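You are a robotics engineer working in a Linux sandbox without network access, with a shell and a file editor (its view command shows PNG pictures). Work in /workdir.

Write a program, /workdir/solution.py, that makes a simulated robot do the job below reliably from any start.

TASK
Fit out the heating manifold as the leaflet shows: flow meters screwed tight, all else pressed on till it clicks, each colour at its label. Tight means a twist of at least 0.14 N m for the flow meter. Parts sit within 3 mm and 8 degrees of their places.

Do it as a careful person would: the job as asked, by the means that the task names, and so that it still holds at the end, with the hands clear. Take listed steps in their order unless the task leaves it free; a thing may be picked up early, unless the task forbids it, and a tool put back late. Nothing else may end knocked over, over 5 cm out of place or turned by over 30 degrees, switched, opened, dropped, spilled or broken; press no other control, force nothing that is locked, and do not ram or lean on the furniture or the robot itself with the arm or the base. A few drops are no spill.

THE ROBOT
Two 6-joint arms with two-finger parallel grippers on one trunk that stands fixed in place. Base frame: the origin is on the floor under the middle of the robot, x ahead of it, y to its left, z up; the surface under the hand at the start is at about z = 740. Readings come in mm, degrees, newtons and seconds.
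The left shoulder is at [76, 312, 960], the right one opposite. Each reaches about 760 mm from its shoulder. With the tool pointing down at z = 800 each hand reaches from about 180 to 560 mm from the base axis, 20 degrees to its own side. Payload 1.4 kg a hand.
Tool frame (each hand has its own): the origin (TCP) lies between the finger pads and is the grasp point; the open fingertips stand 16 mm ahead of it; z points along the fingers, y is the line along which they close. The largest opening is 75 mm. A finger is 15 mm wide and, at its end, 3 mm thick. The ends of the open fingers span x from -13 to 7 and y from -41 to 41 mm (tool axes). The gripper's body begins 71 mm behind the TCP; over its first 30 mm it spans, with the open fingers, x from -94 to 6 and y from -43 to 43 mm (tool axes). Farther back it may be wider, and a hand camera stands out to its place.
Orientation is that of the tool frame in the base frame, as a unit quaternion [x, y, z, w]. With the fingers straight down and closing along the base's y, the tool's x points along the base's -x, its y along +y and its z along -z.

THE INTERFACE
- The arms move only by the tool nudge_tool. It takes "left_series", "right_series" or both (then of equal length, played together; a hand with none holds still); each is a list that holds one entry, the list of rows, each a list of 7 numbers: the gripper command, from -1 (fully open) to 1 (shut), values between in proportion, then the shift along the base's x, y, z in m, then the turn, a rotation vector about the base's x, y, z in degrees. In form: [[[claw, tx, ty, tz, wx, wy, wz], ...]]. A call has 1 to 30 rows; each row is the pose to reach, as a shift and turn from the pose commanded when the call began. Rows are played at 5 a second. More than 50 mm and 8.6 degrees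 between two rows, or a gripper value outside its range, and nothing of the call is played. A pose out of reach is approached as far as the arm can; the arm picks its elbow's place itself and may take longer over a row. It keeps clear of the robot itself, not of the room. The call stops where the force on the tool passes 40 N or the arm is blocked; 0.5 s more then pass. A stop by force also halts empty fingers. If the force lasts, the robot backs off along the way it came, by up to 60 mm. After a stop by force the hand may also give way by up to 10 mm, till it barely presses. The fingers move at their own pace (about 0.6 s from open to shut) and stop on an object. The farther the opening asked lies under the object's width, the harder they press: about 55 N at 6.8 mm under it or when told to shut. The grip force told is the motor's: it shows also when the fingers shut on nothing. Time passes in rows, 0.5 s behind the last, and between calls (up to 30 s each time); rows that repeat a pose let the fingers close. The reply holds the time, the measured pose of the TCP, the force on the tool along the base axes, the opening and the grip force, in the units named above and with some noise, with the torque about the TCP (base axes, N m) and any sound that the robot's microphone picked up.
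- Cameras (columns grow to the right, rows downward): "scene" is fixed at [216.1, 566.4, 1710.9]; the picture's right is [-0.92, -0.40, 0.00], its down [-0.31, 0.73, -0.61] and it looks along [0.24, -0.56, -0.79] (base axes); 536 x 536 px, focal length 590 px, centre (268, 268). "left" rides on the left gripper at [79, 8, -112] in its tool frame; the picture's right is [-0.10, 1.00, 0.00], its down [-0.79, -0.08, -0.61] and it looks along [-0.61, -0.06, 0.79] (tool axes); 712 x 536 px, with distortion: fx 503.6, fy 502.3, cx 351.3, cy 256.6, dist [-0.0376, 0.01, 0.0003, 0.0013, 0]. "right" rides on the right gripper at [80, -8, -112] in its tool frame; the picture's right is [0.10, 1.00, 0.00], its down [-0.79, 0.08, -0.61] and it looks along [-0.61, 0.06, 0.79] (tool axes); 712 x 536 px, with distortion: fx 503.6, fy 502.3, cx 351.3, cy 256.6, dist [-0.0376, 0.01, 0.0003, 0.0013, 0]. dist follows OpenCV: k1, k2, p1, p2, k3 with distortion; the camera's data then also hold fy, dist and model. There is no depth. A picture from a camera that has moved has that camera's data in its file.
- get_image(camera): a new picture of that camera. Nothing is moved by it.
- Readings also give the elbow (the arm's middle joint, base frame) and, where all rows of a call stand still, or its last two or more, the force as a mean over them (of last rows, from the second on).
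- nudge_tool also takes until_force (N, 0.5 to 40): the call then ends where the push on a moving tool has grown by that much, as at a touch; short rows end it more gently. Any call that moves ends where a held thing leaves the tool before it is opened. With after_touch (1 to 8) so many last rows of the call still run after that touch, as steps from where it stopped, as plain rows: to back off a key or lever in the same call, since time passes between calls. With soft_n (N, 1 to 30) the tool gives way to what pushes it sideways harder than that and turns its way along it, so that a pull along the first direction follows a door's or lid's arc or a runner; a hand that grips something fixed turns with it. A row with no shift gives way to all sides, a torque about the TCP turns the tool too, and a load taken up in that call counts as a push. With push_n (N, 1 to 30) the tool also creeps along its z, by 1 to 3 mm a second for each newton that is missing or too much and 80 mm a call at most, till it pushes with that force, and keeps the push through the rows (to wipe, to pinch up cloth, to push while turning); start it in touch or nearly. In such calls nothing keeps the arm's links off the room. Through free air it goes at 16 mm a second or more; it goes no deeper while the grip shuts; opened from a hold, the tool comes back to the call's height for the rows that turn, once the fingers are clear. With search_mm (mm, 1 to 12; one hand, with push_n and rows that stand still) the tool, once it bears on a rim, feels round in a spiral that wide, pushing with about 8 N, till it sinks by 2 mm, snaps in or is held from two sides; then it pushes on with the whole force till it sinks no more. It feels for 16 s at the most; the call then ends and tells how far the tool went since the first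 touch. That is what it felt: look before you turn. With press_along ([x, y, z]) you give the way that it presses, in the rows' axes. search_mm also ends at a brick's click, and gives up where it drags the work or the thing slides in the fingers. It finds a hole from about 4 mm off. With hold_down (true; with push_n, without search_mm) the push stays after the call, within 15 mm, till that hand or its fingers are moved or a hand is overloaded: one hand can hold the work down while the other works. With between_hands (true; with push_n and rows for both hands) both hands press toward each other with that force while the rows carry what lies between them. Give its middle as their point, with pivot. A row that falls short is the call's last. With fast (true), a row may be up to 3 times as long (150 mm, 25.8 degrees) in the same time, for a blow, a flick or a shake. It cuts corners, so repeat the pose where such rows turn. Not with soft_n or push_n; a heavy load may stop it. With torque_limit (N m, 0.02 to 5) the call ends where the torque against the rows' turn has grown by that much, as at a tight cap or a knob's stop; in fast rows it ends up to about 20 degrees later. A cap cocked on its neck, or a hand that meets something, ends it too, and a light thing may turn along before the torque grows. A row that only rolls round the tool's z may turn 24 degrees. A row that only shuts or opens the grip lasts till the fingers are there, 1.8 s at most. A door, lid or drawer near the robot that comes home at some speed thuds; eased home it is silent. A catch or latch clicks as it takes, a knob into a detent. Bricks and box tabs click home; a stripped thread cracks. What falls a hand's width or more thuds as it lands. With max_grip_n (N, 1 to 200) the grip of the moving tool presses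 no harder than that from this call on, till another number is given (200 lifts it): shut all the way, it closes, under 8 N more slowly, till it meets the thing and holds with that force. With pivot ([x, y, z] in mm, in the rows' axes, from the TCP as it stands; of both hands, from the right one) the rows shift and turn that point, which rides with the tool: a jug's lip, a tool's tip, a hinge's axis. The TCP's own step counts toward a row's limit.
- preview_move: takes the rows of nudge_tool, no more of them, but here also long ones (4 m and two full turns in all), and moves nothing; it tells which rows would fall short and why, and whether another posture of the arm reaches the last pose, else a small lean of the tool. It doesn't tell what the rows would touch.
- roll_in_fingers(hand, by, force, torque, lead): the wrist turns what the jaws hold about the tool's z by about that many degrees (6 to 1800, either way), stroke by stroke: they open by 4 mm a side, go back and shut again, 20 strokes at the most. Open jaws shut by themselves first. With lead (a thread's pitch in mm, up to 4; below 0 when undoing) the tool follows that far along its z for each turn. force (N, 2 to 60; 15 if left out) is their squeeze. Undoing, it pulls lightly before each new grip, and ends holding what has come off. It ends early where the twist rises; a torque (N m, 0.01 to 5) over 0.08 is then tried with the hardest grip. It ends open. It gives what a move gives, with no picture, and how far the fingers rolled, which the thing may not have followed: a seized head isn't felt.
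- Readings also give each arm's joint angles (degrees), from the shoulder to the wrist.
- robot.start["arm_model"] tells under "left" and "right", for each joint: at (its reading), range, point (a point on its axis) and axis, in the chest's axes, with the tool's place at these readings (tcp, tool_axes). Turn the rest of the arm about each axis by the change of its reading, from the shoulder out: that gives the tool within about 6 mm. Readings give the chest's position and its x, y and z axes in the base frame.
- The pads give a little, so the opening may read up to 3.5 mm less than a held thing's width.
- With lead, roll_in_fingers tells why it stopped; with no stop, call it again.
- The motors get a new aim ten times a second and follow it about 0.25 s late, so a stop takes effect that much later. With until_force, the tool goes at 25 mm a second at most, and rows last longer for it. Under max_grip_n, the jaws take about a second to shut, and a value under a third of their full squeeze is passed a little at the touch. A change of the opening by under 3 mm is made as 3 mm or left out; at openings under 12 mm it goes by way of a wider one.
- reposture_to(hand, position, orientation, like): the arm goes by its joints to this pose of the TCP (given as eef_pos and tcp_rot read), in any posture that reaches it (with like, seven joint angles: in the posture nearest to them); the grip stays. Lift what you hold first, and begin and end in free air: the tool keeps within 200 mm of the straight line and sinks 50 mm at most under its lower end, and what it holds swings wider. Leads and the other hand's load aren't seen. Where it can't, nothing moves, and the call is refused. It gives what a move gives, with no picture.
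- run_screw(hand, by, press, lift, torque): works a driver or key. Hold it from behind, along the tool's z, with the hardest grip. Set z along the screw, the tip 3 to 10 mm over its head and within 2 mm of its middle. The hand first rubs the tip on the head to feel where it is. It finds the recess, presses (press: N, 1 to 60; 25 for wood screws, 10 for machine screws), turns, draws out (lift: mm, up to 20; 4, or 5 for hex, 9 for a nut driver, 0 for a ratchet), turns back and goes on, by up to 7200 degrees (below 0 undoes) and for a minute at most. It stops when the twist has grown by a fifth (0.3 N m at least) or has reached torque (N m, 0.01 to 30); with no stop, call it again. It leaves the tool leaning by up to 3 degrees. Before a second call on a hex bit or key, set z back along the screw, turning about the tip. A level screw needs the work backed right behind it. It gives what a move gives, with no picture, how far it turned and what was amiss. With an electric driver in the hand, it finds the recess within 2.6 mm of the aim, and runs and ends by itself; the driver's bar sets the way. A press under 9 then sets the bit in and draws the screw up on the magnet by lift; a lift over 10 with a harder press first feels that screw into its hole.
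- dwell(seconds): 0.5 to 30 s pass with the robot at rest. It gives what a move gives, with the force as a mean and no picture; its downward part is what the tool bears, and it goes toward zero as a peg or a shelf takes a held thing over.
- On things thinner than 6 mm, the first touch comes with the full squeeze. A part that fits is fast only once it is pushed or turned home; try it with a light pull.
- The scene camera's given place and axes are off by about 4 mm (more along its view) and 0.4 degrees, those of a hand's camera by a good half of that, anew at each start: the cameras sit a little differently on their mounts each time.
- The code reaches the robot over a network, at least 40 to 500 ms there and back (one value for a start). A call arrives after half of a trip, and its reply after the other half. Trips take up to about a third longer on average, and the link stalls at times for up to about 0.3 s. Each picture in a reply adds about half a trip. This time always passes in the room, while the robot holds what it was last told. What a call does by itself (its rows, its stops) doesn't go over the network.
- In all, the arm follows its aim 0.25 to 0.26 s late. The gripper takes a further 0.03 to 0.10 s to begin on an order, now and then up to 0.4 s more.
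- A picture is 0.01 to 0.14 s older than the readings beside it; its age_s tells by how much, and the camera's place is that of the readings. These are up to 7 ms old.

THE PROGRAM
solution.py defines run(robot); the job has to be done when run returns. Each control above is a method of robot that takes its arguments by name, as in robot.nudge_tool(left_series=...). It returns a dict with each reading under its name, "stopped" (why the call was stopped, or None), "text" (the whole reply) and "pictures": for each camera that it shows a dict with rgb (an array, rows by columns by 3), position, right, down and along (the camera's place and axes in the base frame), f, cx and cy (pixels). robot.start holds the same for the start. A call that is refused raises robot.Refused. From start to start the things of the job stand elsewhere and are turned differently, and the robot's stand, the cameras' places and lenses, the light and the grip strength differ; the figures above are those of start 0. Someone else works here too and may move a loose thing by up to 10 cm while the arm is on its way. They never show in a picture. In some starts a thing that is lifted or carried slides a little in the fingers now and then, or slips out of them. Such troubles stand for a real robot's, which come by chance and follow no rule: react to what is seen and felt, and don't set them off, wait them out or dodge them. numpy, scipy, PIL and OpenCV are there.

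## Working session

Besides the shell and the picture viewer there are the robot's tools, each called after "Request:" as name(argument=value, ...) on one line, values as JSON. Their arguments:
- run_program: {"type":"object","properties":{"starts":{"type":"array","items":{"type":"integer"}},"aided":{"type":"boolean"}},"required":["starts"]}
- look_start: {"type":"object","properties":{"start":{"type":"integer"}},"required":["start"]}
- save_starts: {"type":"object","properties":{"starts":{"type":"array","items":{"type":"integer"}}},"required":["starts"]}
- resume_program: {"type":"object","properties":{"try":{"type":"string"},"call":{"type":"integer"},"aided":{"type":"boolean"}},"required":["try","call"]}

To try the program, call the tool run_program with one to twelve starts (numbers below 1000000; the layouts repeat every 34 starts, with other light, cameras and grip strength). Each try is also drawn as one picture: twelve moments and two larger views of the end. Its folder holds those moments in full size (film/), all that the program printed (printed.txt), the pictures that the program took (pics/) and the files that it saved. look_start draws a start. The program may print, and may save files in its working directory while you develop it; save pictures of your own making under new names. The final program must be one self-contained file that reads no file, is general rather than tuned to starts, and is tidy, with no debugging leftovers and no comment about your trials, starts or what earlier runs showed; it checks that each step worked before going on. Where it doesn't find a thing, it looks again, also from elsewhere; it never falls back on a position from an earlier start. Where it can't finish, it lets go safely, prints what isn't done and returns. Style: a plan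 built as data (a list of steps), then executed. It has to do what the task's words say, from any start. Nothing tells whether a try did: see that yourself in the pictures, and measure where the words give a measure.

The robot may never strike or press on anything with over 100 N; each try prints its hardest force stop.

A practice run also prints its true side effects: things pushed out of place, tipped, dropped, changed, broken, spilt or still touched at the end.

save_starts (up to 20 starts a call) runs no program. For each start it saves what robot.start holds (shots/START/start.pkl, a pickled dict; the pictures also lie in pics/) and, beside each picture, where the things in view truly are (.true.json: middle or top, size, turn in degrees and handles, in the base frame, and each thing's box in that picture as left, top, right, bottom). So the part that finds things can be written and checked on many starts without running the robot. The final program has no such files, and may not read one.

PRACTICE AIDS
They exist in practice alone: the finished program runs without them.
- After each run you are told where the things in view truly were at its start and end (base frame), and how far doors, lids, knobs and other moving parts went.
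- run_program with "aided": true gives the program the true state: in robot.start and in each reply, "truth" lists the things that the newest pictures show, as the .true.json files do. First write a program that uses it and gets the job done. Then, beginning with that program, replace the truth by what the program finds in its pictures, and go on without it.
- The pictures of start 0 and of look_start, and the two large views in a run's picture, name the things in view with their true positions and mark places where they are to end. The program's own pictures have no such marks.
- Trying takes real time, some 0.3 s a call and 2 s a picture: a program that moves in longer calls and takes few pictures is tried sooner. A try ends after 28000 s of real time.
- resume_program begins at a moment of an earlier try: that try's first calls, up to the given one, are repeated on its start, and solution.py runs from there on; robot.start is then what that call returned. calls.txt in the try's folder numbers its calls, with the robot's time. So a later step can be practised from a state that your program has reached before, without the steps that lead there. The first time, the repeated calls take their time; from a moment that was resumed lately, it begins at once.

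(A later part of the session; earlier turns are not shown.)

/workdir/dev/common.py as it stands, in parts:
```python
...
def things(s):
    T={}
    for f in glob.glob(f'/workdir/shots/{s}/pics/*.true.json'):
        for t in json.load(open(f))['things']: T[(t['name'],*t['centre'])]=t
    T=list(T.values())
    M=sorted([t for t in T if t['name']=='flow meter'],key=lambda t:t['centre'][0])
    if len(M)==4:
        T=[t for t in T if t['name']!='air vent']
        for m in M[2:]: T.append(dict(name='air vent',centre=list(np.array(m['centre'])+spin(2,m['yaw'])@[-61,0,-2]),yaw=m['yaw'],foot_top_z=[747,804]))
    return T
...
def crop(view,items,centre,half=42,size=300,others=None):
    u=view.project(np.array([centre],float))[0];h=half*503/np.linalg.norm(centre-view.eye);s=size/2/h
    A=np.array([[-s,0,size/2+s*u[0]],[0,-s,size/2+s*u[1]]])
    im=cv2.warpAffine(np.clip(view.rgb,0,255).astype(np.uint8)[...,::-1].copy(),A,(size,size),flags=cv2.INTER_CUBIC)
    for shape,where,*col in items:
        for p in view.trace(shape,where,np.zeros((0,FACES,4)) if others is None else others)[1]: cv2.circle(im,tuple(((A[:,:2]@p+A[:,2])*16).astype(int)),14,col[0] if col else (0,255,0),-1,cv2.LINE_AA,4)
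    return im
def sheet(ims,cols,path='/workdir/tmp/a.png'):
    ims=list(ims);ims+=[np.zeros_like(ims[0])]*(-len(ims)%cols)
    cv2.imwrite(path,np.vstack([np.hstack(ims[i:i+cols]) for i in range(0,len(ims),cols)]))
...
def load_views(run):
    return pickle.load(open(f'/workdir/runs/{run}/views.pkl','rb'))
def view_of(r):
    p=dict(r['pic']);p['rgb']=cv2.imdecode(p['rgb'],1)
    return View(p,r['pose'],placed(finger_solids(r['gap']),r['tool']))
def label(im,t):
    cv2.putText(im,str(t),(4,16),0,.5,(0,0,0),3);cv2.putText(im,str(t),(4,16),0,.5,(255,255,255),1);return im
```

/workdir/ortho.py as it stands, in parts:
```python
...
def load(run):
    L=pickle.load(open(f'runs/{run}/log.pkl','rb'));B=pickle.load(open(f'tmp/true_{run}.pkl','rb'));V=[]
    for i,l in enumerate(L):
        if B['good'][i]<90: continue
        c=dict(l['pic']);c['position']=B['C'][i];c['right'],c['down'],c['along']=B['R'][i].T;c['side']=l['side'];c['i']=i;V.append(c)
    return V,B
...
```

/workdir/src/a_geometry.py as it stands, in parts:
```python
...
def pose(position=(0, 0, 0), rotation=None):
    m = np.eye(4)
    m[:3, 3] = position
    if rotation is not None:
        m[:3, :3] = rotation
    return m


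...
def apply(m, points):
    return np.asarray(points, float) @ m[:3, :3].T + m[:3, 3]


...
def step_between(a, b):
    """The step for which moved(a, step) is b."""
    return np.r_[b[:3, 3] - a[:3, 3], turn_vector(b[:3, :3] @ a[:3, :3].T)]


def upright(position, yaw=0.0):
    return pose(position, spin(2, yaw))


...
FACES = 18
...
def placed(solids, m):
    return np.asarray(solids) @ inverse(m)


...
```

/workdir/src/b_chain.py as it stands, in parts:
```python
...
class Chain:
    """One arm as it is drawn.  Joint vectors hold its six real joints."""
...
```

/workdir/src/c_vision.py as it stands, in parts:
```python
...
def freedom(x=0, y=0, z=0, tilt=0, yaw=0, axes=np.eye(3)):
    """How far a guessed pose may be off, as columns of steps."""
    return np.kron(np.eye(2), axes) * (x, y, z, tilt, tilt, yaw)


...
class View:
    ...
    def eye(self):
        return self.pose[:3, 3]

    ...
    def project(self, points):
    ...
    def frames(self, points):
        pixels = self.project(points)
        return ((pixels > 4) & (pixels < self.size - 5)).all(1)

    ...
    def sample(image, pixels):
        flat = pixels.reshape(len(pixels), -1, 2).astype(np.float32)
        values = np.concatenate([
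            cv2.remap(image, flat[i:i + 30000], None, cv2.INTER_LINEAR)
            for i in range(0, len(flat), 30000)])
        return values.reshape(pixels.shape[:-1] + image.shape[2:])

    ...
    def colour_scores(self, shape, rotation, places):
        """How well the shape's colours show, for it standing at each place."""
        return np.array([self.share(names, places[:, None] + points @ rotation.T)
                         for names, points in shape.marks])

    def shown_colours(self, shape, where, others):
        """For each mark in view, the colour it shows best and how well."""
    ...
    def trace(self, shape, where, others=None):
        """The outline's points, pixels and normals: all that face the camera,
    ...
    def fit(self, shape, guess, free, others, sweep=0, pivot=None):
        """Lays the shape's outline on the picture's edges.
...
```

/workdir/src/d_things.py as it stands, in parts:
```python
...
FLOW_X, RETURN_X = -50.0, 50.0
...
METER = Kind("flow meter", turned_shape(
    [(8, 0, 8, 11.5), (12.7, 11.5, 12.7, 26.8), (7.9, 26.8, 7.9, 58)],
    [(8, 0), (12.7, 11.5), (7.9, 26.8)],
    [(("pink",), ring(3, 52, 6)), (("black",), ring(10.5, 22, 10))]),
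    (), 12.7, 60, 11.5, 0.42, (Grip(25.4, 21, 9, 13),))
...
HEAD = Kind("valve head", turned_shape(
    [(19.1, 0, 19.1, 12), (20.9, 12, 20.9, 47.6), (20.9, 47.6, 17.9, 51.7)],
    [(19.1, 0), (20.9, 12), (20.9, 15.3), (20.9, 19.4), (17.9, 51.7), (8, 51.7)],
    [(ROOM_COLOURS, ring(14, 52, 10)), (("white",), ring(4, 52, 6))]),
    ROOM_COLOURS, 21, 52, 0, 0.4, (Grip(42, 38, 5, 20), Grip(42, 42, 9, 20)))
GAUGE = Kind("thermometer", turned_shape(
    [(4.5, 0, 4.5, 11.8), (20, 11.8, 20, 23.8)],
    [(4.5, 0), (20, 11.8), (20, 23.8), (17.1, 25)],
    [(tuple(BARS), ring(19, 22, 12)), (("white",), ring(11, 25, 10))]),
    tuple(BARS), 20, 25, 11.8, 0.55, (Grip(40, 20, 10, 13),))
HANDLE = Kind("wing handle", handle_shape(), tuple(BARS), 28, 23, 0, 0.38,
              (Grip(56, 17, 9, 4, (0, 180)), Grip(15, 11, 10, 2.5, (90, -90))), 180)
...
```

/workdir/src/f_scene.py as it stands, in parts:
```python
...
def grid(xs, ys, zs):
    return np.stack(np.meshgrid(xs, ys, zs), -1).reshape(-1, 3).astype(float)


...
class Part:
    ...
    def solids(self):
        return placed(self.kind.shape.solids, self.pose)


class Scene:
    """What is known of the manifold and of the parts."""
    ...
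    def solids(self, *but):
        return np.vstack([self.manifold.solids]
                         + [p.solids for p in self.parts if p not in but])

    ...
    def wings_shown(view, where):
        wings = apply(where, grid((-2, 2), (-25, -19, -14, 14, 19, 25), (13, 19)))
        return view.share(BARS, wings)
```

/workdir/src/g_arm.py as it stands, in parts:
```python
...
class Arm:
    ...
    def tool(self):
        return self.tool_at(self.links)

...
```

Request:
run_program(starts=[0,1,2,3], aided=true)

```text
start 0: the program ran to its end; ended at 92 s after 53 calls; force stops 0; side effects: mf head3 is still touched; picture: runs/014_start0/film.png
truly, at the start (base frame, mm): flow meter middle [422.0, 259.0, 777.0], turned -80.0 degrees; flow meter middle [483.0, 270.0, 777.0], turned -80.0 degrees; flow meter middle [544.0, 280.0, 777.0], turned -80.0 degrees; flow meter middle [606.0, 291.0, 777.0], turned -80.0 degrees; lock collar middle [400.0, -180.0, 750.0], turned -90.0 degrees; lock collar middle [424.0, -331.0, 750.0], turned -72.0 degrees; lock collar middle [683.0, -230.0, 750.0], turned -86.0 degrees; lock collar middle [538.0, -306.0, 750.0], turned -100.0 degrees; valve head middle [583.0, -385.0, 766.0], turned -91.0 degrees; valve head middle [334.0, -349.0, 766.0], turned -51.0 degrees; valve head middle [752.0, -348.0, 766.0], turned -75.0 degrees; valve head middle [515.0, -382.0, 766.0], turned -92.0 degrees; pipe thermometer middle [412.0, 319.0, 759.0], turned -80.0 degrees; pipe thermometer middle [473.0, 329.0, 759.0], turned -80.0 degrees; wing handle middle [464.0, -430.0, 752.0], turned -82.0 degrees; wing handle middle [513.0, -481.0, 752.0], turned -79.0 degrees
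truly, at the end (base frame, mm): flow meter middle [422.0, 259.0, 777.0], turned -80.0 degrees; flow meter middle [483.0, 270.0, 777.0], turned -80.0 degrees; flow meter middle [544.0, 280.0, 777.0], turned -80.0 degrees; flow meter middle [606.0, 291.0, 777.0], turned -80.0 degrees; lock collar middle [400.0, -180.0, 750.0], turned -90.0 degrees; lock collar middle [424.0, -331.0, 750.0], turned -72.0 degrees; lock collar middle [538.0, -306.0, 750.0], turned -100.0 degrees; valve head middle [334.0, -349.0, 766.0], turned -51.0 degrees; valve head middle [585.0, 5.0, 864.0], turned -52.0 degrees; pipe thermometer middle [412.0, 319.0, 759.0], turned -80.0 degrees; pipe thermometer middle [473.0, 329.0, 759.0], turned -80.0 degrees; wing handle middle [464.0, -430.0, 752.0], turned -82.0 degrees; air vent middle [534.0, 340.0, 775.0], turned -80.0 degrees; air vent middle [595.0, 350.0, 775.0], turned -80.0 degrees; heating manifold middle [535.0, -40.0, 797.0], turned -90.0 degrees; leaflet middle [841.0, 41.0, 873.0], turned -92.0 degrees

start 1: the program ran to its end; ended at 105 s after 57 calls; force stops 0; side effects: mf head0 is still touched; picture: runs/014_start1/film.png
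truly, at the start (base frame, mm): flow meter middle [393.0, 236.0, 777.0], turned -85.0 degrees; flow meter middle [455.0, 242.0, 777.0], turned -85.0 degrees; flow meter middle [516.0, 248.0, 777.0], turned -85.0 degrees; flow meter middle [578.0, 253.0, 777.0], turned -85.0 degrees; lock collar middle [292.0, -206.0, 750.0], turned -122.0 degrees; lock collar middle [500.0, -304.0, 750.0], turned -64.0 degrees; lock collar middle [586.0, -301.0, 750.0], turned -104.0 degrees; lock collar middle [641.0, -330.0, 750.0], turned -93.0 degrees; valve head middle [574.0, -386.0, 766.0], turned -78.0 degrees; valve head middle [378.0, -403.0, 766.0], turned -102.0 degrees; valve head middle [688.0, -400.0, 766.0], turned -60.0 degrees; valve head middle [496.0, -374.0, 766.0], turned -66.0 degrees; pipe thermometer middle [387.0, 296.0, 759.0], turned -85.0 degrees; pipe thermometer middle [449.0, 302.0, 759.0], turned -85.0 degrees; wing handle middle [471.0, -465.0, 752.0], turned -79.0 degrees; wing handle middle [574.0, -483.0, 752.0], turned -123.0 degrees
truly, at the end (base frame, mm): flow meter middle [393.0, 236.0, 777.0], turned -85.0 degrees; flow meter middle [455.0, 242.0, 777.0], turned -85.0 degrees; flow meter middle [516.0, 248.0, 777.0], turned -85.0 degrees; flow meter middle [578.0, 253.0, 777.0], turned -85.0 degrees; lock collar middle [292.0, -206.0, 750.0], turned -122.0 degrees; lock collar middle [500.0, -304.0, 750.0], turned -64.0 degrees; lock collar middle [586.0, -301.0, 750.0], turned -104.0 degrees; lock collar middle [641.0, -330.0, 750.0], turned -93.0 degrees; valve head middle [585.0, 5.0, 870.0], turned -39.0 degrees; valve head middle [378.0, -403.0, 766.0], turned -102.0 degrees; valve head middle [688.0, -400.0, 766.0], turned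 -60.0 degrees; valve head middle [496.0, -374.0, 766.0], turned -66.0 degrees; pipe thermometer middle [387.0, 296.0, 759.0], turned -85.0 degrees; pipe thermometer middle [449.0, 302.0, 759.0], turned -85.0 degrees; wing handle middle [471.0, -465.0, 752.0], turned -79.0 degrees; wing handle middle [574.0, -483.0, 752.0], turned -123.0 degrees

start 2: the program ran to its end; ended at 111 s after 58 calls; force stops 0; side effects: mf dial flow is still touched; picture: runs/014_start2/film.png
truly, at the start (base frame, mm): flow meter middle [377.0, 252.0, 777.0], turned -84.0 degrees; flow meter middle [439.0, 259.0, 777.0], turned -84.0 degrees; flow meter middle [500.0, 266.0, 777.0], turned -84.0 degrees; flow meter middle [562.0, 273.0, 777.0], turned -84.0 degrees; lock collar middle [315.0, -196.0, 750.0], turned -87.0 degrees; lock collar middle [493.0, -316.0, 750.0], turned -84.0 degrees; lock collar middle [558.0, -288.0, 750.0], turned -111.0 degrees; lock collar middle [658.0, -349.0, 750.0], turned -91.0 degrees; valve head middle [572.0, -374.0, 766.0], turned -72.0 degrees; valve head middle [373.0, -260.0, 766.0], turned -85.0 degrees; valve head middle [735.0, -393.0, 766.0], turned -102.0 degrees; valve head middle [414.0, -370.0, 766.0], turned -112.0 degrees; pipe thermometer middle [370.0, 311.0, 759.0], turned -84.0 degrees; pipe thermometer middle [432.0, 318.0, 759.0], turned -84.0 degrees; wing handle middle [487.0, -397.0, 752.0], turned -99.0 degrees; wing handle middle [602.0, -468.0, 752.0], turned -127.0 degrees
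truly, at the end (base frame, mm): flow meter middle [377.0, 252.0, 777.0], turned -84.0 degrees; flow meter middle [439.0, 259.0, 777.0], turned -84.0 degrees; flow meter middle [500.0, 266.0, 777.0], turned -84.0 degrees; flow meter middle [562.0, 273.0, 777.0], turned -84.0 degrees; lock collar middle [315.0, -196.0, 750.0], turned -87.0 degrees; lock collar middle [493.0, -316.0, 750.0], turned -84.0 degrees; lock collar middle [558.0, -288.0, 750.0], turned -111.0 degrees; lock collar middle [658.0, -349.0, 750.0], turned -91.0 degrees; valve head middle [572.0, -374.0, 766.0], turned -72.0 degrees; valve head middle [373.0, -260.0, 766.0], turned -85.0 degrees; valve head middle [735.0, -393.0, 766.0], turned -102.0 degrees; valve head middle [414.0, -370.0, 766.0], turned -112.0 degrees; pipe thermometer middle [485.0, 65.0, 817.0], turned -113.0 degrees; pipe thermometer middle [432.0, 318.0, 759.0], turned -84.0 degrees; wing handle middle [487.0, -397.0, 752.0], turned -99.0 degrees; wing handle middle [602.0, -468.0, 752.0], turned -127.0 degrees

start 3: the program ran to its end; ended at 105 s after 57 calls; force stops 0; side effects: mf head0 is still touched; picture: runs/014_start3/film.png
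truly, at the start (base frame, mm): flow meter middle [343.0, 224.0, 777.0], turned -73.0 degrees; flow meter middle [402.0, 241.0, 777.0], turned -73.0 degrees; flow meter middle [462.0, 259.0, 777.0], turned -73.0 degrees; flow meter middle [521.0, 277.0, 777.0], turned -73.0 degrees; lock collar middle [344.0, -223.0, 750.0], turned -90.0 degrees; lock collar middle [449.0, -305.0, 750.0], turned -82.0 degrees; lock collar middle [547.0, -298.0, 750.0], turned -78.0 degrees; lock collar middle [715.0, -264.0, 750.0], turned -101.0 degrees; valve head middle [562.0, -397.0, 766.0], turned -81.0 degrees; valve head middle [417.0, -398.0, 766.0], turned -109.0 degrees; valve head middle [703.0, -358.0, 766.0], turned -87.0 degrees; valve head middle [488.0, -367.0, 766.0], turned -77.0 degrees; pipe thermometer middle [326.0, 281.0, 759.0], turned -73.0 degrees; pipe thermometer middle [385.0, 299.0, 759.0], turned -73.0 degrees; wing handle middle [501.0, -478.0, 752.0], turned -79.0 degrees; wing handle middle [614.0, -465.0, 752.0], turned -73.0 degrees
truly, at the end (base frame, mm): flow meter middle [343.0, 224.0, 777.0], turned -73.0 degrees; flow meter middle [402.0, 241.0, 777.0], turned -73.0 degrees; flow meter middle [462.0, 259.0, 777.0], turned -73.0 degrees; flow meter middle [521.0, 277.0, 777.0], turned -73.0 degrees; lock collar middle [344.0, -223.0, 750.0], turned -90.0 degrees; lock collar middle [449.0, -305.0, 750.0], turned -82.0 degrees; lock collar middle [547.0, -298.0, 750.0], turned -78.0 degrees; valve head middle [585.0, 5.0, 864.0], turned -40.0 degrees; valve head middle [417.0, -398.0, 766.0], turned -109.0 degrees; valve head middle [488.0, -367.0, 766.0], turned -77.0 degrees; pipe thermometer middle [326.0, 281.0, 759.0], turned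 -73.0 degrees; pipe thermometer middle [385.0, 299.0, 759.0], turned -73.0 degrees; air vent middle [445.0, 317.0, 775.0], turned -73.0 degrees; air vent middle [504.0, 334.0, 775.0], turned -73.0 degrees; heating manifold middle [535.0, -40.0, 797.0], turned -90.0 degrees; leaflet middle [788.0, 4.0, 873.0], turned -79.0 degrees
```

```bash
cd /workdir; for s in 0 1 2 3; do echo == $s; grep -v "^left_\|^right_\|^chest\|left manifold\|right manifold\| back \|>> stops so far: [0-9]*$" runs/014_start$s/dev.txt | sed -n '/down 12/,$p' | cut -c1-250 | sed 's/foot_top_z/z/; s/the commanded pose is now the measured one//; s/gap.*grip [0-9.]*//'; done
```

```text
== 0
[47] down 12 [  0.4  -0.6 -12.2   0.1  -0.0] F [2.3 1.3 2.6] T [-8 14 -4] 
[48]    >> stops so far: 1 / stopped in row 21 (right hand): the arm was blocked; 
[48] ramp [ -2.2  -0.9 -15.7  -0.2   0.6] F [1.8 0.7 3.9] T [-4  6 -2]  off 0 0.0 t 85.3 stopped in row 21 (right hand): the arm was blocked;  time: 85.3
right joints allow a turn about the tool's z of: [110.0, -120.0]
stops so far: 1
stopped in row 21 (right hand): the arm was blocked; 
[49] dwell [ -0.1  -0.2 -13.0  -0.0   0.1] F [-0.7 -0.4  2.9] T [0 5 0] 
[50] dwell [ -0.1  -0.2 -13.0  -0.0   0.1] F [-0.2 -0.1  2.3] T [-2  8 -1] 
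[51] view 18 held [-0.0 -0.5  0.0 -0.1 -0.2  0.0] 0.64 195 tilt 0.28 {'centre': [585.0, 5.0, 864.0], 'yaw': -52.0, 'tilt': 0, 'z': [838.0, 890.0]}
[52] reposture [  0.3  -0.0 -12.4   0.1   0.2] F [ 0.1 -0.8  1.3] T [-1  3  2]  91.9
[53] view 19 held [-0.0  0.1  0.0  0.0  0.0 -0.0] 0.63 195 tilt 0.26 {'centre': [585.0, 5.0, 864.0], 'yaw': -52.0, 'tilt': 0, 'z': [838.0, 890.0]}
[53] real time 90.43 cpu 8.06
== 1
[48] down 12 [-0.0 -0.4 -5.0  0.1 -0.2] F [-1.9 -1.7  7.9] T [-14  20   0] 
[49] push 5 [ 0.7 -0.3 -4.5  0.1 -0.4] F [-0.9 -0.7  5.9] T [-2  2  3]  off 41 6.8 t 93.3 None
[50] push 7 [ 0.7 -0.6 -4.2 -0.0 -0.4] F [-1.3 -0.7  6.8] T [ 6 -2 -2]  off 58 9.8 t 94.6 None
[51] push 9 [-0.1  0.6 -4.1 -0.1 -0.3] F [-2.2 -1.4  7.1] T [ 3 -9  3]  off 76 12.6 t 95.8 None
[52]    >> stops so far: 1 / stopped in row 2 (right hand): the arm was blocked; 
[52] push 11 [ 0.1  0.1 -7.7 -0.1 -0.0] F [-1.7  0.1  2.8] T [-2 -2 -2]  off 0 0.0 t 97.5 stopped in row 2 (right hand): the arm was blocked; 
[53] dwell [ 0.3  0.3 -7.2 -0.1 -0.1] F [-0.0 -0.1  1.1] T [-3 -8  0] 
[54] dwell [ 0.1  0.4 -7.2 -0.1 -0.1] F [0.4 0.1 0.3] T [-4 -1  2] 
[55] view 18 held [ 0.0  0.2 -0.1 -0.1 -0.2  0.0] 0.63 197 tilt 0.14 {'centre': [585.0, 5.0, 870.0], 'yaw': -39.0, 'tilt': 0, 'z': [844.0, 896.0]}
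[56] reposture [ 0.6 -0.1 -7.2 -0.0  0.1] F [ 0.7 -0.2 -1.2] T [-2  4  0]  104.6
[57] view 19 held [ 0.0 -0.0 -0.0  0.0 -0.0 -0.0] 0.63 198 tilt 0.11 {'centre': [585.0, 5.0, 870.0], 'yaw': -39.0, 'tilt': 0, 'z': [844.0, 896.0]}
[57] real time 99.25 cpu 8.55
== 2
[38] down 12 [-0.0  0.2 -3.3 -0.2 -0.1] F [0.5 0.1 5.3] T [3 4 2] 
[39] push 5 [-0.1 -0.5 -3.6 -0.1 -0.2] F [-0.6  0.3  6.2] T [-2 -2  1]  off 18 2.4 t 82.0 None
[40] push 7 [-0.3 -0.7 -3.4 -0.1 -0.2] F [-0.3 -0.2  5.5] T [-2 -1 -1]  off 26 3.4 t 83.4 None
[41] push 9 [ 0.4  0.2 -5.4 -0.1 -0.0] F [-2.6  1.4  7.4] T [0 1 0]  off 32 4.3 t 84.8 None
[42] push 11 [ 0.0  0.1 -5.3 -0.1 -0.0] F [ 0.4 -0.1  8.2] T [ 1 -2  0]  off 39 5.4 t 86.1 None
[43] push 13 [ 0.1  0.5 -5.4 -0.1 -0.0] F [-0.8  0.7 11.6] T [ 1 -5  1]  off 47 6.4 t 87.5 None
[44] push 15 [-0.5  0.1 -6.1 -0.0  0.1] F [-1.4  0.5 13.2] T [-3 -4  0]  off 54 7.4 t 88.9 None
[45] push 17 [ 0.5  1.8 -6.0 -0.0 -0.0] F [ 0.5  0.4 14.4] T [-1 -5  1]  off 61 8.5 t 90.3 None
[46] push 19 [-0.1  0.9 -6.6  0.1 -0.0] F [-0.7  0.1 16.8] T [-1 -4 -3]  off 68 9.5 t 91.7 None
[47]    >> heard: snap
[47] push 21 [ -0.6   0.5 -11.2   0.2   0.3] F [-2.3  0.2 17.1] T [  3 -13  -1]  off 72 10.3 t 93.1 None
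[48] push 23 [ -0.9   0.1 -11.1   0.2   0.3] F [-0.9  0.6 20.4] T [ -1 -11  -6]  off 79 11.3 t 94.5 None
[49] push 25 [ -0.7   0.7 -11.1   0.2   0.3] F [-2.3  0.0 21.4] T [ -4 -12   0]  off 87 12.3 t 96.1 None
[50] push 27 [ -1.2   0.3 -10.8   0.3   0.3] F [-1.2  0.0 24.7] T [ -6 -12   0]  off 94 13.4 t 97.5 None
[51] push 29 [ -1.9   2.9 -12.2   0.5   0.6] F [-2.2  1.1 26.0] T [ -3 -21  -3]  off 100 14.1 t 98.9 None
[52] push 31 [ -3.5   3.2 -15.9   0.8   1.1] F [ 0.0 -0.3 28.4] T [  1 -13   0]  off 104 14.6 t 100.4 None
[53]    >> stops so far: 1 / stopped in row 2 (left hand): the arm was blocked; 
[53] push 33 [ -0.2   1.0 -13.0   0.2   0.5] F [ 2.0 -1.7  5.2] T [ 5 -7 -2]  off 0 0.0 t 102.2 stopped in row 2 (left hand): the arm was blocked; 
[54] dwell [ -0.1   0.8 -12.3   0.2   0.5] F [ 2.2 -1.0  3.7] T [ 3  1 -2] 
[55] dwell [ -0.1   0.7 -12.3   0.2   0.4] F [ 1.9 -1.3  3.3] T [ 1 -3 -3] 
[56] view 15 held [ 0.0  0.3  0.4  0.1  0.2 -0.0] 0.87 97 tilt 0.32 {'centre': [485.0, 65.0, 817.0], 'yaw': -113.0, 'tilt': 0, 'z': [804.0, 829.0]}
[57] reposture [  0.3   0.2 -11.6  -0.1   0.3] F [ 0.3 -2.3  0.7] T [ 4  0 -3]  110.0
[58] view 16 held [ 0.0  0.1 -0.0 -0.0 -0.0  0.0] 0.87 97 tilt 0.32 {'centre': [485.0, 65.0, 817.0], 'yaw': -113.0, 'tilt': 0, 'z': [804.0, 829.0]}
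[58] real time 110.48 cpu 5.65
== 3
[49] down 12 [ 0.2  0.7 -5.5 -0.2 -0.5] F [-0.0  0.1  5.3] T [-10  10  -5] 
[50]    >> heard: snap
[50] push_n [  2.8   2.6 -18.1   1.7  -2.3] F [-7.1 -4.3 17.4] T [-5 37  3]  off 2 2.3 t 87.2 None time: 87.2
right joints allow a turn about the tool's z of: [120.0, -120.0]
heard: snap
[51]    >> stops so far: 1 / stopped in row 22 (right hand): the arm was blocked; 
[51] push_n [  1.7   1.1 -14.5   1.8  -2.2] F [-14.1  -8.8  26.5] T [-12  14  -3]  off 0 0.0 t 92.1 stopped in row 22 (right hand): the arm was blocked;  time: 92.1
right joints allow a turn about the tool's z of: [120.0, -120.0]
stops so far: 1
stopped in row 22 (right hand): the arm was blocked; 
[52] push_n [  3.7   2.8 -19.5   2.9  -4.1] F [-8.5 -5.8 18.1] T [-6 37  4]  off 5 2.0 t 97.8 None time: 97.8
right joints allow a turn about the tool's z of: [120.0, -120.0]
stops so far: 1
[53] dwell [  3.9   2.8 -19.5   3.0  -4.1] F [-13.3  -7.9  23.2] T [-8 32  7] 
[54] dwell [  3.9   2.9 -19.5   3.0  -4.1] F [-13.7  -8.0  23.2] T [-11  31   2] 
[55] view 18 held [ 3.2  0.2 -0.2  0.2 -5.5 -0.0] 0.6 162 tilt 0.44 {'centre': [585.0, 5.0, 864.0], 'yaw': -40.0, 'tilt': 0, 'z': [838.0, 890.0]}
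[56] reposture [  0.4   0.5 -13.6   0.0   0.3] F [-4.8 -2.4  5.2] T [  1 -11  -5]  104.2
[57] view 19 held [ 0.4 -0.0  0.3 -0.1 -0.1  0.0] 0.64 193 tilt 0.44 {'centre': [585.0, 5.0, 864.0], 'yaw': -40.0, 'tilt': 0, 'z': [838.0, 890.0]}
[57] real time 106.17 cpu 8.39
```

```bash
cd /workdir && grep -h "mount\|heard\|down\|hover" runs/014_start0/dev.txt runs/014_start1/dev.txt runs/014_start3/dev.txt| cut -c1-150; cat > dev/blk.py <<'E'
from common import *
for run,a,b in (('014_start0',46,48),('014_start1',48,52),('014_start2',49,53)):
    for r in pickle.load(open(f'/workdir/runs/{run}/plays.pkl','rb')):
        if a<=r['call']<b:
            c=Chain(r['side']);A=r['aims'][20] if len(r['aims'])>22 else r['aims'][-1];s=step_between(c.tool(r['q0']),c.tool(A))
            print(run,r['call']+1,'off',s[:3].round(),round(np.linalg.norm(s[:3])),round(np.linalg.norm(s[3:]),1),'lag',A-r['q0'],'q',r['q'].round(),r['F'],r['time'],bool(r['stop']),c.tool(A)[:3,3].round())
E
python dev/blk.py
```

```text
[27] mount orange valve head 38 -10.56 29.7 -9.5
[45] hover [ 0.0 -0.5  2.0  0.1  0.3] F [ 0.7 -0.4 -2.0] T [ 1 -2 -3] gap 40.6 grip 55.0
[46] down 6 [-0.7 -0.2 -7.8 -0.1  0.2] F [ 3.9  2.4 -0.4] T [2 3 4] gap 40.6 grip 54.9
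[47] down 12 [  0.4  -0.6 -12.2   0.1  -0.0] F [2.3 1.3 2.6] T [-8 14 -4] gap 40.6 grip 55.8
[27] mount green valve head 42 -9.41 29.47 -10.5
[46] hover [0.3 1.2 3.4 0.2 0.3] F [-2.0 -0.5 -0.4] T [-6 -1  1] gap 41.0 grip 53.2
[47] down 6 [ 0.8 -1.5 -3.0  0.1 -0.1] F [2.9 1.9 1.1] T [-2  5  3] gap 41.0 grip 54.4
[48] down 12 [-0.0 -0.4 -5.0  0.1 -0.2] F [-1.9 -1.7  7.9] T [-14  20   0] gap 41.0 grip 53.5
[27] mount green valve head 34 -11.07 31.03 -8.73
[47] hover [ 1.8  0.7  1.7 -0.3 -0.9] F [3.8 1.4 0.1] T [0 7 1] gap 40.9 grip 57.7
[48] down 6 [-0.2  0.9 -4.0 -0.3 -0.4] F [-1.8 -1.3  1.2] T [-7  2 -3] gap 40.9 grip 57.8
[49] down 12 [ 0.2  0.7 -5.5 -0.2 -0.5] F [-0.0  0.1  5.3] T [-10  10  -5] gap 40.9 grip 58.1
[50]    >> heard: snap
heard: snap
014_start0 47 off [ 4.00  0.00 -2.00] 4 1.2 lag [-0.14 -0.40  1.72 -2.49 -0.05 -0.46] q [29.00 56.00 51.00 36.00 88.00  3.00] [1.8, 1.0, 3.2] 80.5 False [586.00   1.00 885.00]
014_start0 48 off [-150.00  -82.00 -165.00] 238 43.1 lag [ 0.17 13.51  7.88 21.68  0.12 -0.11] q [29.00 56.00 50.00 36.00 88.00  3.00] [1.8, 0.7, 3.9] 85.3 True [434.00 -82.00 716.00]
014_start1 49 off [-19.00 -11.00 -35.00] 41 7.0 lag [-0.04  2.44  0.50  4.04 -0.07  0.01] q [30.00 54.00 54.00 33.00 90.00 -4.00] [-0.9, -0.7, 5.9] 93.3 False [566.00 -11.00 848.00]
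014_start1 50 off [-28.00 -15.00 -49.00] 59 9.9 lag [ 0.04  3.31  1.16  5.45 -0.07  0.11] q [30.00 54.00 54.00 33.00 90.00 -4.00] [-1.3, -0.7, 6.8] 94.6 False [556.00 -16.00 834.00]
014_start1 51 off [-38.00 -21.00 -63.00] 76 12.9 lag [ 0.06  4.19  1.76  6.91 -0.05  0.19] q [30.00 54.00 54.00 33.00 90.00 -4.00] [-2.2, -1.4, 7.1] 95.8 False [546.00 -21.00 820.00]
014_start1 52 off [-47.00 -27.00 -76.00] 93 15.7 lag [ 0.01  4.93  2.64  8.13 -0.05  0.19] q [30.00 54.00 53.00 33.00 90.00 -3.00] [-1.7, 0.1, 2.8] 97.5 True [536.00 -27.00 806.00]
014_start2 50 off [-43.00  23.00 -81.00] 95 13.4 lag [-0.08  8.73  4.26  0.45  0.03 -0.03] q [27.00 60.00 47.00 67.00 88.00  3.00] [-1.2, 0.0, 24.7] 97.5 False [442.00  97.00 752.00]
014_start2 51 off [-46.00  25.00 -87.00] 102 14.5 lag [-0.15  9.53  4.46  0.50 -0.07 -0.13] q [27.00 60.00 47.00 68.00 88.00  3.00] [-2.2, 1.1, 26.0] 98.9 False [438.00  99.00 746.00]
014_start2 52 off [-50.00  25.00 -92.00] 107 15.2 lag [-0.01 10.16  4.62  0.38  0.02 -0.03] q [27.00 61.00 47.00 68.00 88.00  3.00] [0.0, -0.3, 28.4] 100.4 False [433.00 101.00 740.00]
014_start2 53 off [-53.00  27.00 -94.00] 111 15.7 lag [-0.05 10.41  5.02  0.29 -0.06 -0.03] q [27.00 61.00 46.00 68.00 88.00  3.00] [2.0, -1.7, 5.2] 102.2 True [429.00 103.00 734.00]
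```

```bash
cd /workdir && cat > dev/t1.py <<'E'
from common import *
ims=[];sc=Scene()
for run,i,z in (('011_start0',17,809),('012_start0',16,808.7),('011_start0',19,809),('013_start0',26,None)):
    r=load_views(run)[i];v=view_of(r)
    f=v.fit(sc.manifold,np.eye(4),freedom(1,1,1,.2,.2),placed(METER.shape.solids,pose((FLOW_X,82.5,809))),8,v.eye)
    p=f.pose@pose((FLOW_X,82.5,z)) if z else r['fits'][0][1];print(f.support,f.count,p[:3,3])
    ims.append(crop(v,[(METER.shape,p)],apply(p,(0,0,30)),30,700))
sheet(ims,2)
E
python dev/t1.py; cat dev/fitparts.py | head -60
```

```text
0.7843478751843398 226 [-50.29  81.41 808.53]
0.6930203745533756 217 [-49.82  81.77 808.71]
0.7328120676619275 247 [-47.54  80.64 809.96]
0.7954741579411831 261 [-53.52  81.79 838.32]
exec(open('/workdir/dev/common.py').read())
NONE=np.zeros((0,FACES,4))
def turned(cones,circles): return Shape(np.vstack([circle(*c) for c in circles]),cones,np.array([frustum(*c) for c in cones]),[])
def meter(rn=12.3,z0=12,z1=26,rt=8,zt=58,a=32.5,b=38,c=43.5,rr=8.1):
    return turned([(rn,z0,rn,z1),(rt,z1,rt,zt)],[(rn,z0),(rt,z1)])
def collar(r=17,h=21,ri=8.8,z0=0): return turned([(r,z0,r,h)],[(r,z0),(r,h),(ri,h)])
def head(rn=18.5,zn=12,r=20,rb=20.7,b0=15,b1=20,zc=48,rc=17,h=52,rd=8,z0=0):
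    return turned([(rn,z0,rn,zn),(r,zn,r,b0),(rb,b0,rb,b1),(r,b1,r,zc),(r,zc,rc,h)],[(rn,z0),(r,zn),(rb,b0),(r,b1),(r,zc),(rc,h),(rd,h)])
def thermo(r=20,z0=12,h=24,rd=17.5,zd=24.5): return turned([(r,z0,r,h)],[(r,z0),(r,h),(rd,zd)])
def vent(r=16,z0=12,z1=46,rc=13,z2=50,rk=4.7,h=57): return turned([(r,z0,r,z1),(r,z1,rc,z2),(rk,z2,rk,h)],[(r,z0),(r,z1),(rc,z2),(rk,z2),(rk,h)])
def handle(w=10,d=7.5,h=19,t=2.5,e=28,zi=6,zo=11,ht=24,k=18,zk=18,z0=0):
    E=[loop([(-d,-w,z),(d,-w,z),(d,w,z),(-d,w,z)]) for z in(z0,h)]+[line((x,y,z0),(x,y,h)) for x in(-d,d) for y in(-w,w)];S=[block((-d,d),(-w,w),(z0,h))]
    for s in(1,-1):
        P=[(w,zi),(e,zo),(e,ht),(k,ht),(w,zk)];S.append(solid([(x,s*y,z) for x in(-t,t) for y,z in P]))
        for x in(-t,t): E+=[line((x,s*a[0],a[1]),(x,s*b[0],b[1])) for a,b in zip(P,P[1:])]
        E.append(line((-t,s*e,ht),(t,s*e,ht)))
    return Shape(np.vstack(E),[],np.array(S),[])
MODELS={'flow meter':meter,'lock collar':collar,'valve head':head,'pipe thermometer':thermo,'air vent':vent,'wing handle':handle}
if __name__=='__main__':
  import inspect
  data={k:[] for k in MODELS}
  for s in(0,1,3):
    T=things(s);W=[upright((*t['centre'][:2],t['foot_top_z'][0]),t['yaw']+90) for t in T];S=[placed(MODELS[t['name']]().solids,w) for t,w in zip(T,W)]
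    for i,l,C,F in true_views(s):
        v=None
        for k,(t,w) in enumerate(zip(T,W)):
            d=w[:3,3]-C[:3,3]
            if np.linalg.norm(d)>(470 if 'thermo' in t['name'] or 'handle' in t['name'] else 390): continue
            if v is None: v=View(l['pic'],C,F)
            if not v.sees(apply(w,ring(18,20,6))).all(): continue
            data[t['name']].append(((s,k),v,w,np.vstack(S[:k]+S[k+1:])))
        if v is not None: v.hsv=v.slopes=None
  ims=[]
  for name,fn in MODELS.items():
    D=data[name];N=list(inspect.signature(fn).parameters);p0=np.array(fn.__defaults__,float);p=p0.copy();inst=sorted({d[0] for d in D});X=np.zeros((len(inst),4))
    W=lambda d,X:moved(d[2],np.r_[X[inst.index(d[0])][:3],0,0,X[inst.index(d[0])][3]])
    for R in(4,3,3,2,2,1.5,1.5):
        sh=fn(*p);A=[];B=[];Wt=[]
        for d in D:
            v=d[1];w=W(d,X);eye=apply(inverse(w),v.eye);rows=sh.outline(eye);P=apply(w,rows[:,:3]);ok=v.sees(P,np.vstack([placed(sh.solids,w),d[3]]))
            if ok.sum()<10: continue
            P=P[ok];uv=v.project(P);n=unit(v.project(P+.1*rows[ok,3:]@w[:3,:3].T)-uv)[:,::-1]*[1,-1];off,wt=v.nearest_edges(uv,n,R);J=np.zeros((len(P),len(p)+X.size))
            for j in range(len(p)):
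                for e in(1e-5,-1e-5):
                    q=p.copy();q[j]+=e;key=(name,R,tuple(q));cache=globals().setdefault('CACHE',{})
                    if key not in cache: cache[key]=fn(*q)
                    r2=cache[key].outline(eye)
                    if len(r2)==len(rows): J[:,j]=((v.project(apply(w,r2[ok,:3]))-uv)*n).sum(1)/e;break
            for j in range(4):
                X2=X.copy();X2[inst.index(d[0]),j]+=1e-3;J[:,len(p)+4*inst.index(d[0])+j]=((v.project(apply(W(d,X2),rows[ok,:3]))-uv)*n).sum(1)/1e-3
            A.append(J);B.append(off);Wt.append(wt)
        A=np.vstack(A);B=np.concatenate(B);Wt=np.concatenate(Wt);pr=np.r_[np.full(len(p),1.),np.tile([1,1,30,.3],len(inst))];x=np.zeros(A.shape[1])
        for it in range(5):
            t=Wt/(1+((B-A@x)/(R/2.5))**2)**2/4;x=np.linalg.solve(A.T*t@A+np.diag(pr),A.T*t@B-pr*np.r_[p-p0,X.ravel()])
        p=p+x[:len(p)];X=X+x[len(p):].reshape(-1,4)
    print(name,len(D),{k:round(float(x),1) for k,x in zip(N,p)},'res',np.median(abs(B-A@x)[Wt>.5]).round(2),'xyz',X.std(0))
    D.sort(key=lambda d:np.linalg.norm(d[2][:3,3]-d[1].eye));ims+=[crop(d[1],[(fn(*p),W(d,X))],W(d,X)[:3,3]+[0,0,12 if 'hand' in name or 'coll' in name else 30],size=260,half=36,others=d[3]) for d in (D[:10:2] if len(D)>9 else (D*5)[:5])]
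  sheet(ims,5)
```

View /workdir/tmp/a.png

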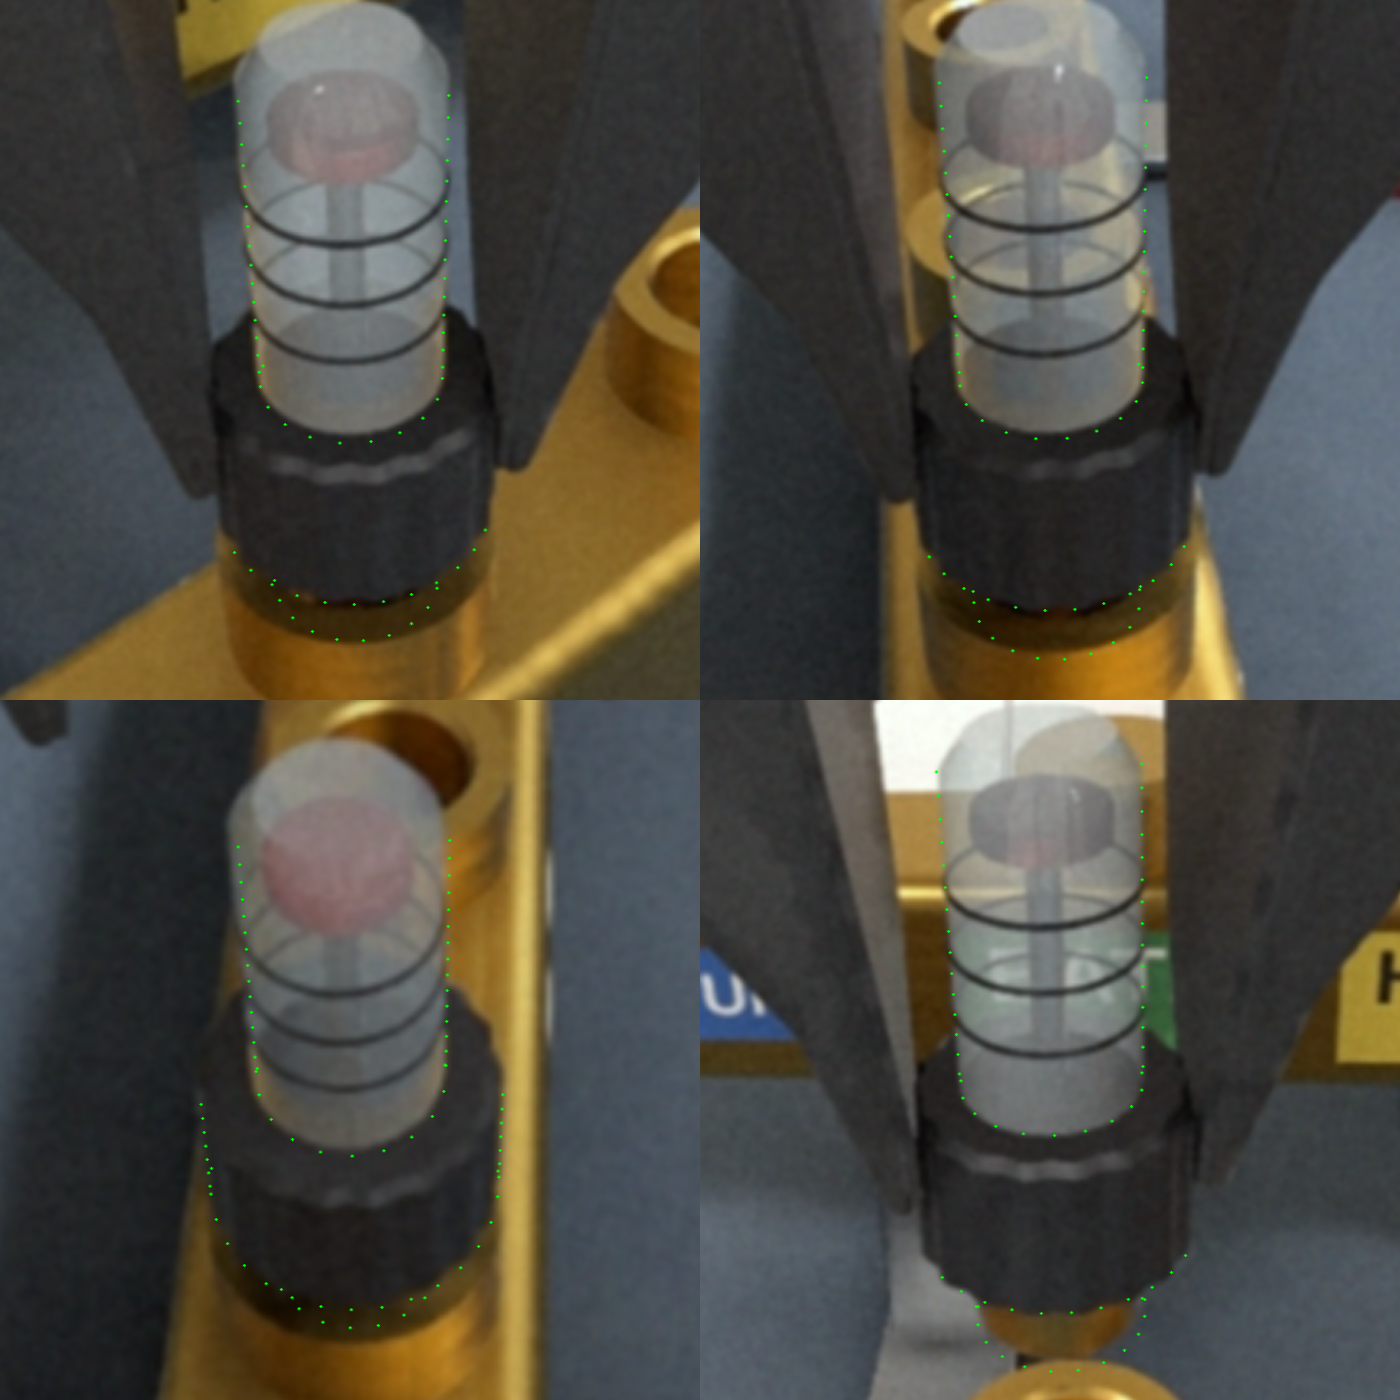

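```bash
cd /workdir && cat > dev/t1.py <<'E'
from common import *
ims=[];sc=Scene();M=np.array([534.6,-77.3,0])
def why(run,i,kind,xy,yaw=0):
    r=load_views(run)[i];v=view_of(r);g=upright((*xy,kind.stands),yaw)
    if not v.frames(g[None,:3,3])[0]: return
    places=g[:3,3]+grid(np.arange(-7,8,3.5),np.arange(-7,8,3.5),0);S=v.colour_scores(kind.shape,np.eye(3),places).min(0)
    others=np.vstack([sc.solids(),[[(0,0,1,.5-g[2,3]-kind.spigot)]*FACES]])
    fit=v.fit(kind.shape,g,freedom(4,4,1.5,0,10*(kind is HANDLE)),others,10);whole=(v.trace(kind.shape,fit.pose)[0][:,2]>=g[2,3]+kind.spigot-.5).sum()
    px=v.project(apply(fit.pose,kind.shape.marks[0][1]));tones=[v.sample(t,px).mean().round(2) for t in v.tones[:3]]
    print(run,i,kind.name,'score',S.max().round(2),'sup',round(fit.support,2),fit.count,whole,{k:(round(float(a),2),b) for k,(a,b) in v.shown_colours(kind.shape,fit.pose,others).items()},round(float(sc.wings_shown(v,fit.pose)),2),tones,round(np.linalg.norm(v.eye-g[:3,3])))
    ims.append(label(crop(v,[(kind.shape,fit.pose)],apply(g,(0,0,15)),42,250),i))
for i in (17,18,19): why('010_start0',i,HANDLE,(513-M[0],-481-M[1]),11);why('010_start0',i,HANDLE,(464-M[0],-430-M[1]),8)
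why('010_start31',7,GAUGE,(-124,375))
for i in range(17,23): why('013_start3',i,HANDLE,(501-M[0],-478-M[1]),11);why('013_start3',i,HANDLE,(614-M[0],-465-M[1]),17)
why('013_start1',13,HEAD,(496-M[0],-374-M[1]));why('013_start1',23,HEAD,(574-M[0],-386-M[1]));why('013_start1',24,HEAD,(574-M[0],-386-M[1]))
why('012_start0',11,METER,(-113.5,336.5))
sheet(ims,6)
E
python dev/t1.py
```

```text
010_start0 17 wing handle score 1.0 sup 0.52 112 138 {0: (1.0, 'blue')} 0.72 [np.float32(217.78), np.float32(0.56), np.float32(163.53)] 492
010_start0 17 wing handle score 1.0 sup 0.56 139 139 {0: (1.0, 'red')} 0.98 [np.float32(2.06), np.float32(0.65), np.float32(149.84)] 441
010_start0 18 wing handle score 1.0 sup 0.44 139 139 {0: (1.0, 'blue')} 0.97 [np.float32(217.84), np.float32(0.54), np.float32(135.61)] 443
010_start0 18 wing handle score 1.0 sup 0.57 138 138 {0: (1.0, 'red')} 0.99 [np.float32(2.22), np.float32(0.64), np.float32(137.88)] 398
010_start0 19 wing handle score 1.0 sup 0.55 137 137 {0: (1.0, 'blue')} 1.0 [np.float32(217.38), np.float32(0.56), np.float32(174.46)] 367
010_start0 19 wing handle score 1.0 sup 0.66 138 140 {0: (1.0, 'red')} 1.0 [np.float32(2.37), np.float32(0.67), np.float32(170.64)] 332
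010_start31 7 thermometer score 0.55 sup 0.88 131 131 {0: (0.57, 'blue'), 1: (1.0, 'white')} 0.12 [np.float32(220.83), np.float32(0.38), np.float32(121.81)] 355
013_start3 17 wing handle score 1.0 sup 0.55 87 139 {0: (1.0, 'red')} 0.49 [np.float32(3.67), np.float32(0.66), np.float32(155.51)] 522
013_start3 17 wing handle score 1.0 sup 0.0 0 139 {} 0.94 [np.float32(216.25), np.float32(0.53), np.float32(156.15)] 607
013_start3 18 wing handle score 1.0 sup 0.5 139 139 {0: (1.0, 'red')} 0.99 [np.float32(3.39), np.float32(0.65), np.float32(148.23)] 497
013_start3 18 wing handle score 1.0 sup 0.48 139 139 {0: (0.98, 'blue')} 0.99 [np.float32(215.91), np.float32(0.53), np.float32(162.94)] 582
013_start3 19 wing handle score 1.0 sup 0.53 138 138 {0: (1.0, 'red')} 1.0 [np.float32(3.77), np.float32(0.66), np.float32(136.41)] 415
013_start3 19 wing handle score 1.0 sup 0.47 139 139 {0: (1.0, 'blue')} 0.96 [np.float32(216.96), np.float32(0.54), np.float32(154.98)] 493
013_start3 20 wing handle score 1.0 sup 0.59 137 137 {0: (1.0, 'red')} 1.0 [np.float32(3.82), np.float32(0.7), np.float32(154.76)] 363
013_start3 20 wing handle score 1.0 sup 0.48 138 138 {0: (1.0, 'blue')} 0.97 [np.float32(216.93), np.float32(0.53), np.float32(130.42)] 427
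013_start3 21 wing handle score 1.0 sup 0.51 137 137 {0: (1.0, 'blue')} 1.0 [np.float32(216.78), np.float32(0.56), np.float32(135.47)] 348
013_start1 13 valve head score 1.0 sup 0.66 213 213 {0: (1.0, 'orange'), 1: (1.0, 'white')} 0.0 [np.float32(23.23), np.float32(0.69), np.float32(177.32)] 220
013_start1 23 valve head score 0.2 sup 0.52 194 194 {0: (0.71, 'green'), 1: (0.14, 'white')} 0.0 [np.float32(99.7), np.float32(0.28), np.float32(84.62)] 214
013_start1 24 valve head score 0.0 sup 0.48 194 194 {0: (0.0, 'yellow'), 1: (0.0, 'white')} 0.0 [np.float32(82.38), np.float32(0.2), np.float32(78.7)] 181
012_start0 11 flow meter score 0.17 sup 0.77 72 72 {0: (0.0, 'pink'), 1: (0.7, 'black')} 0.0 [np.float32(6.73), np.float32(0.1), np.float32(136.81)] 182
```

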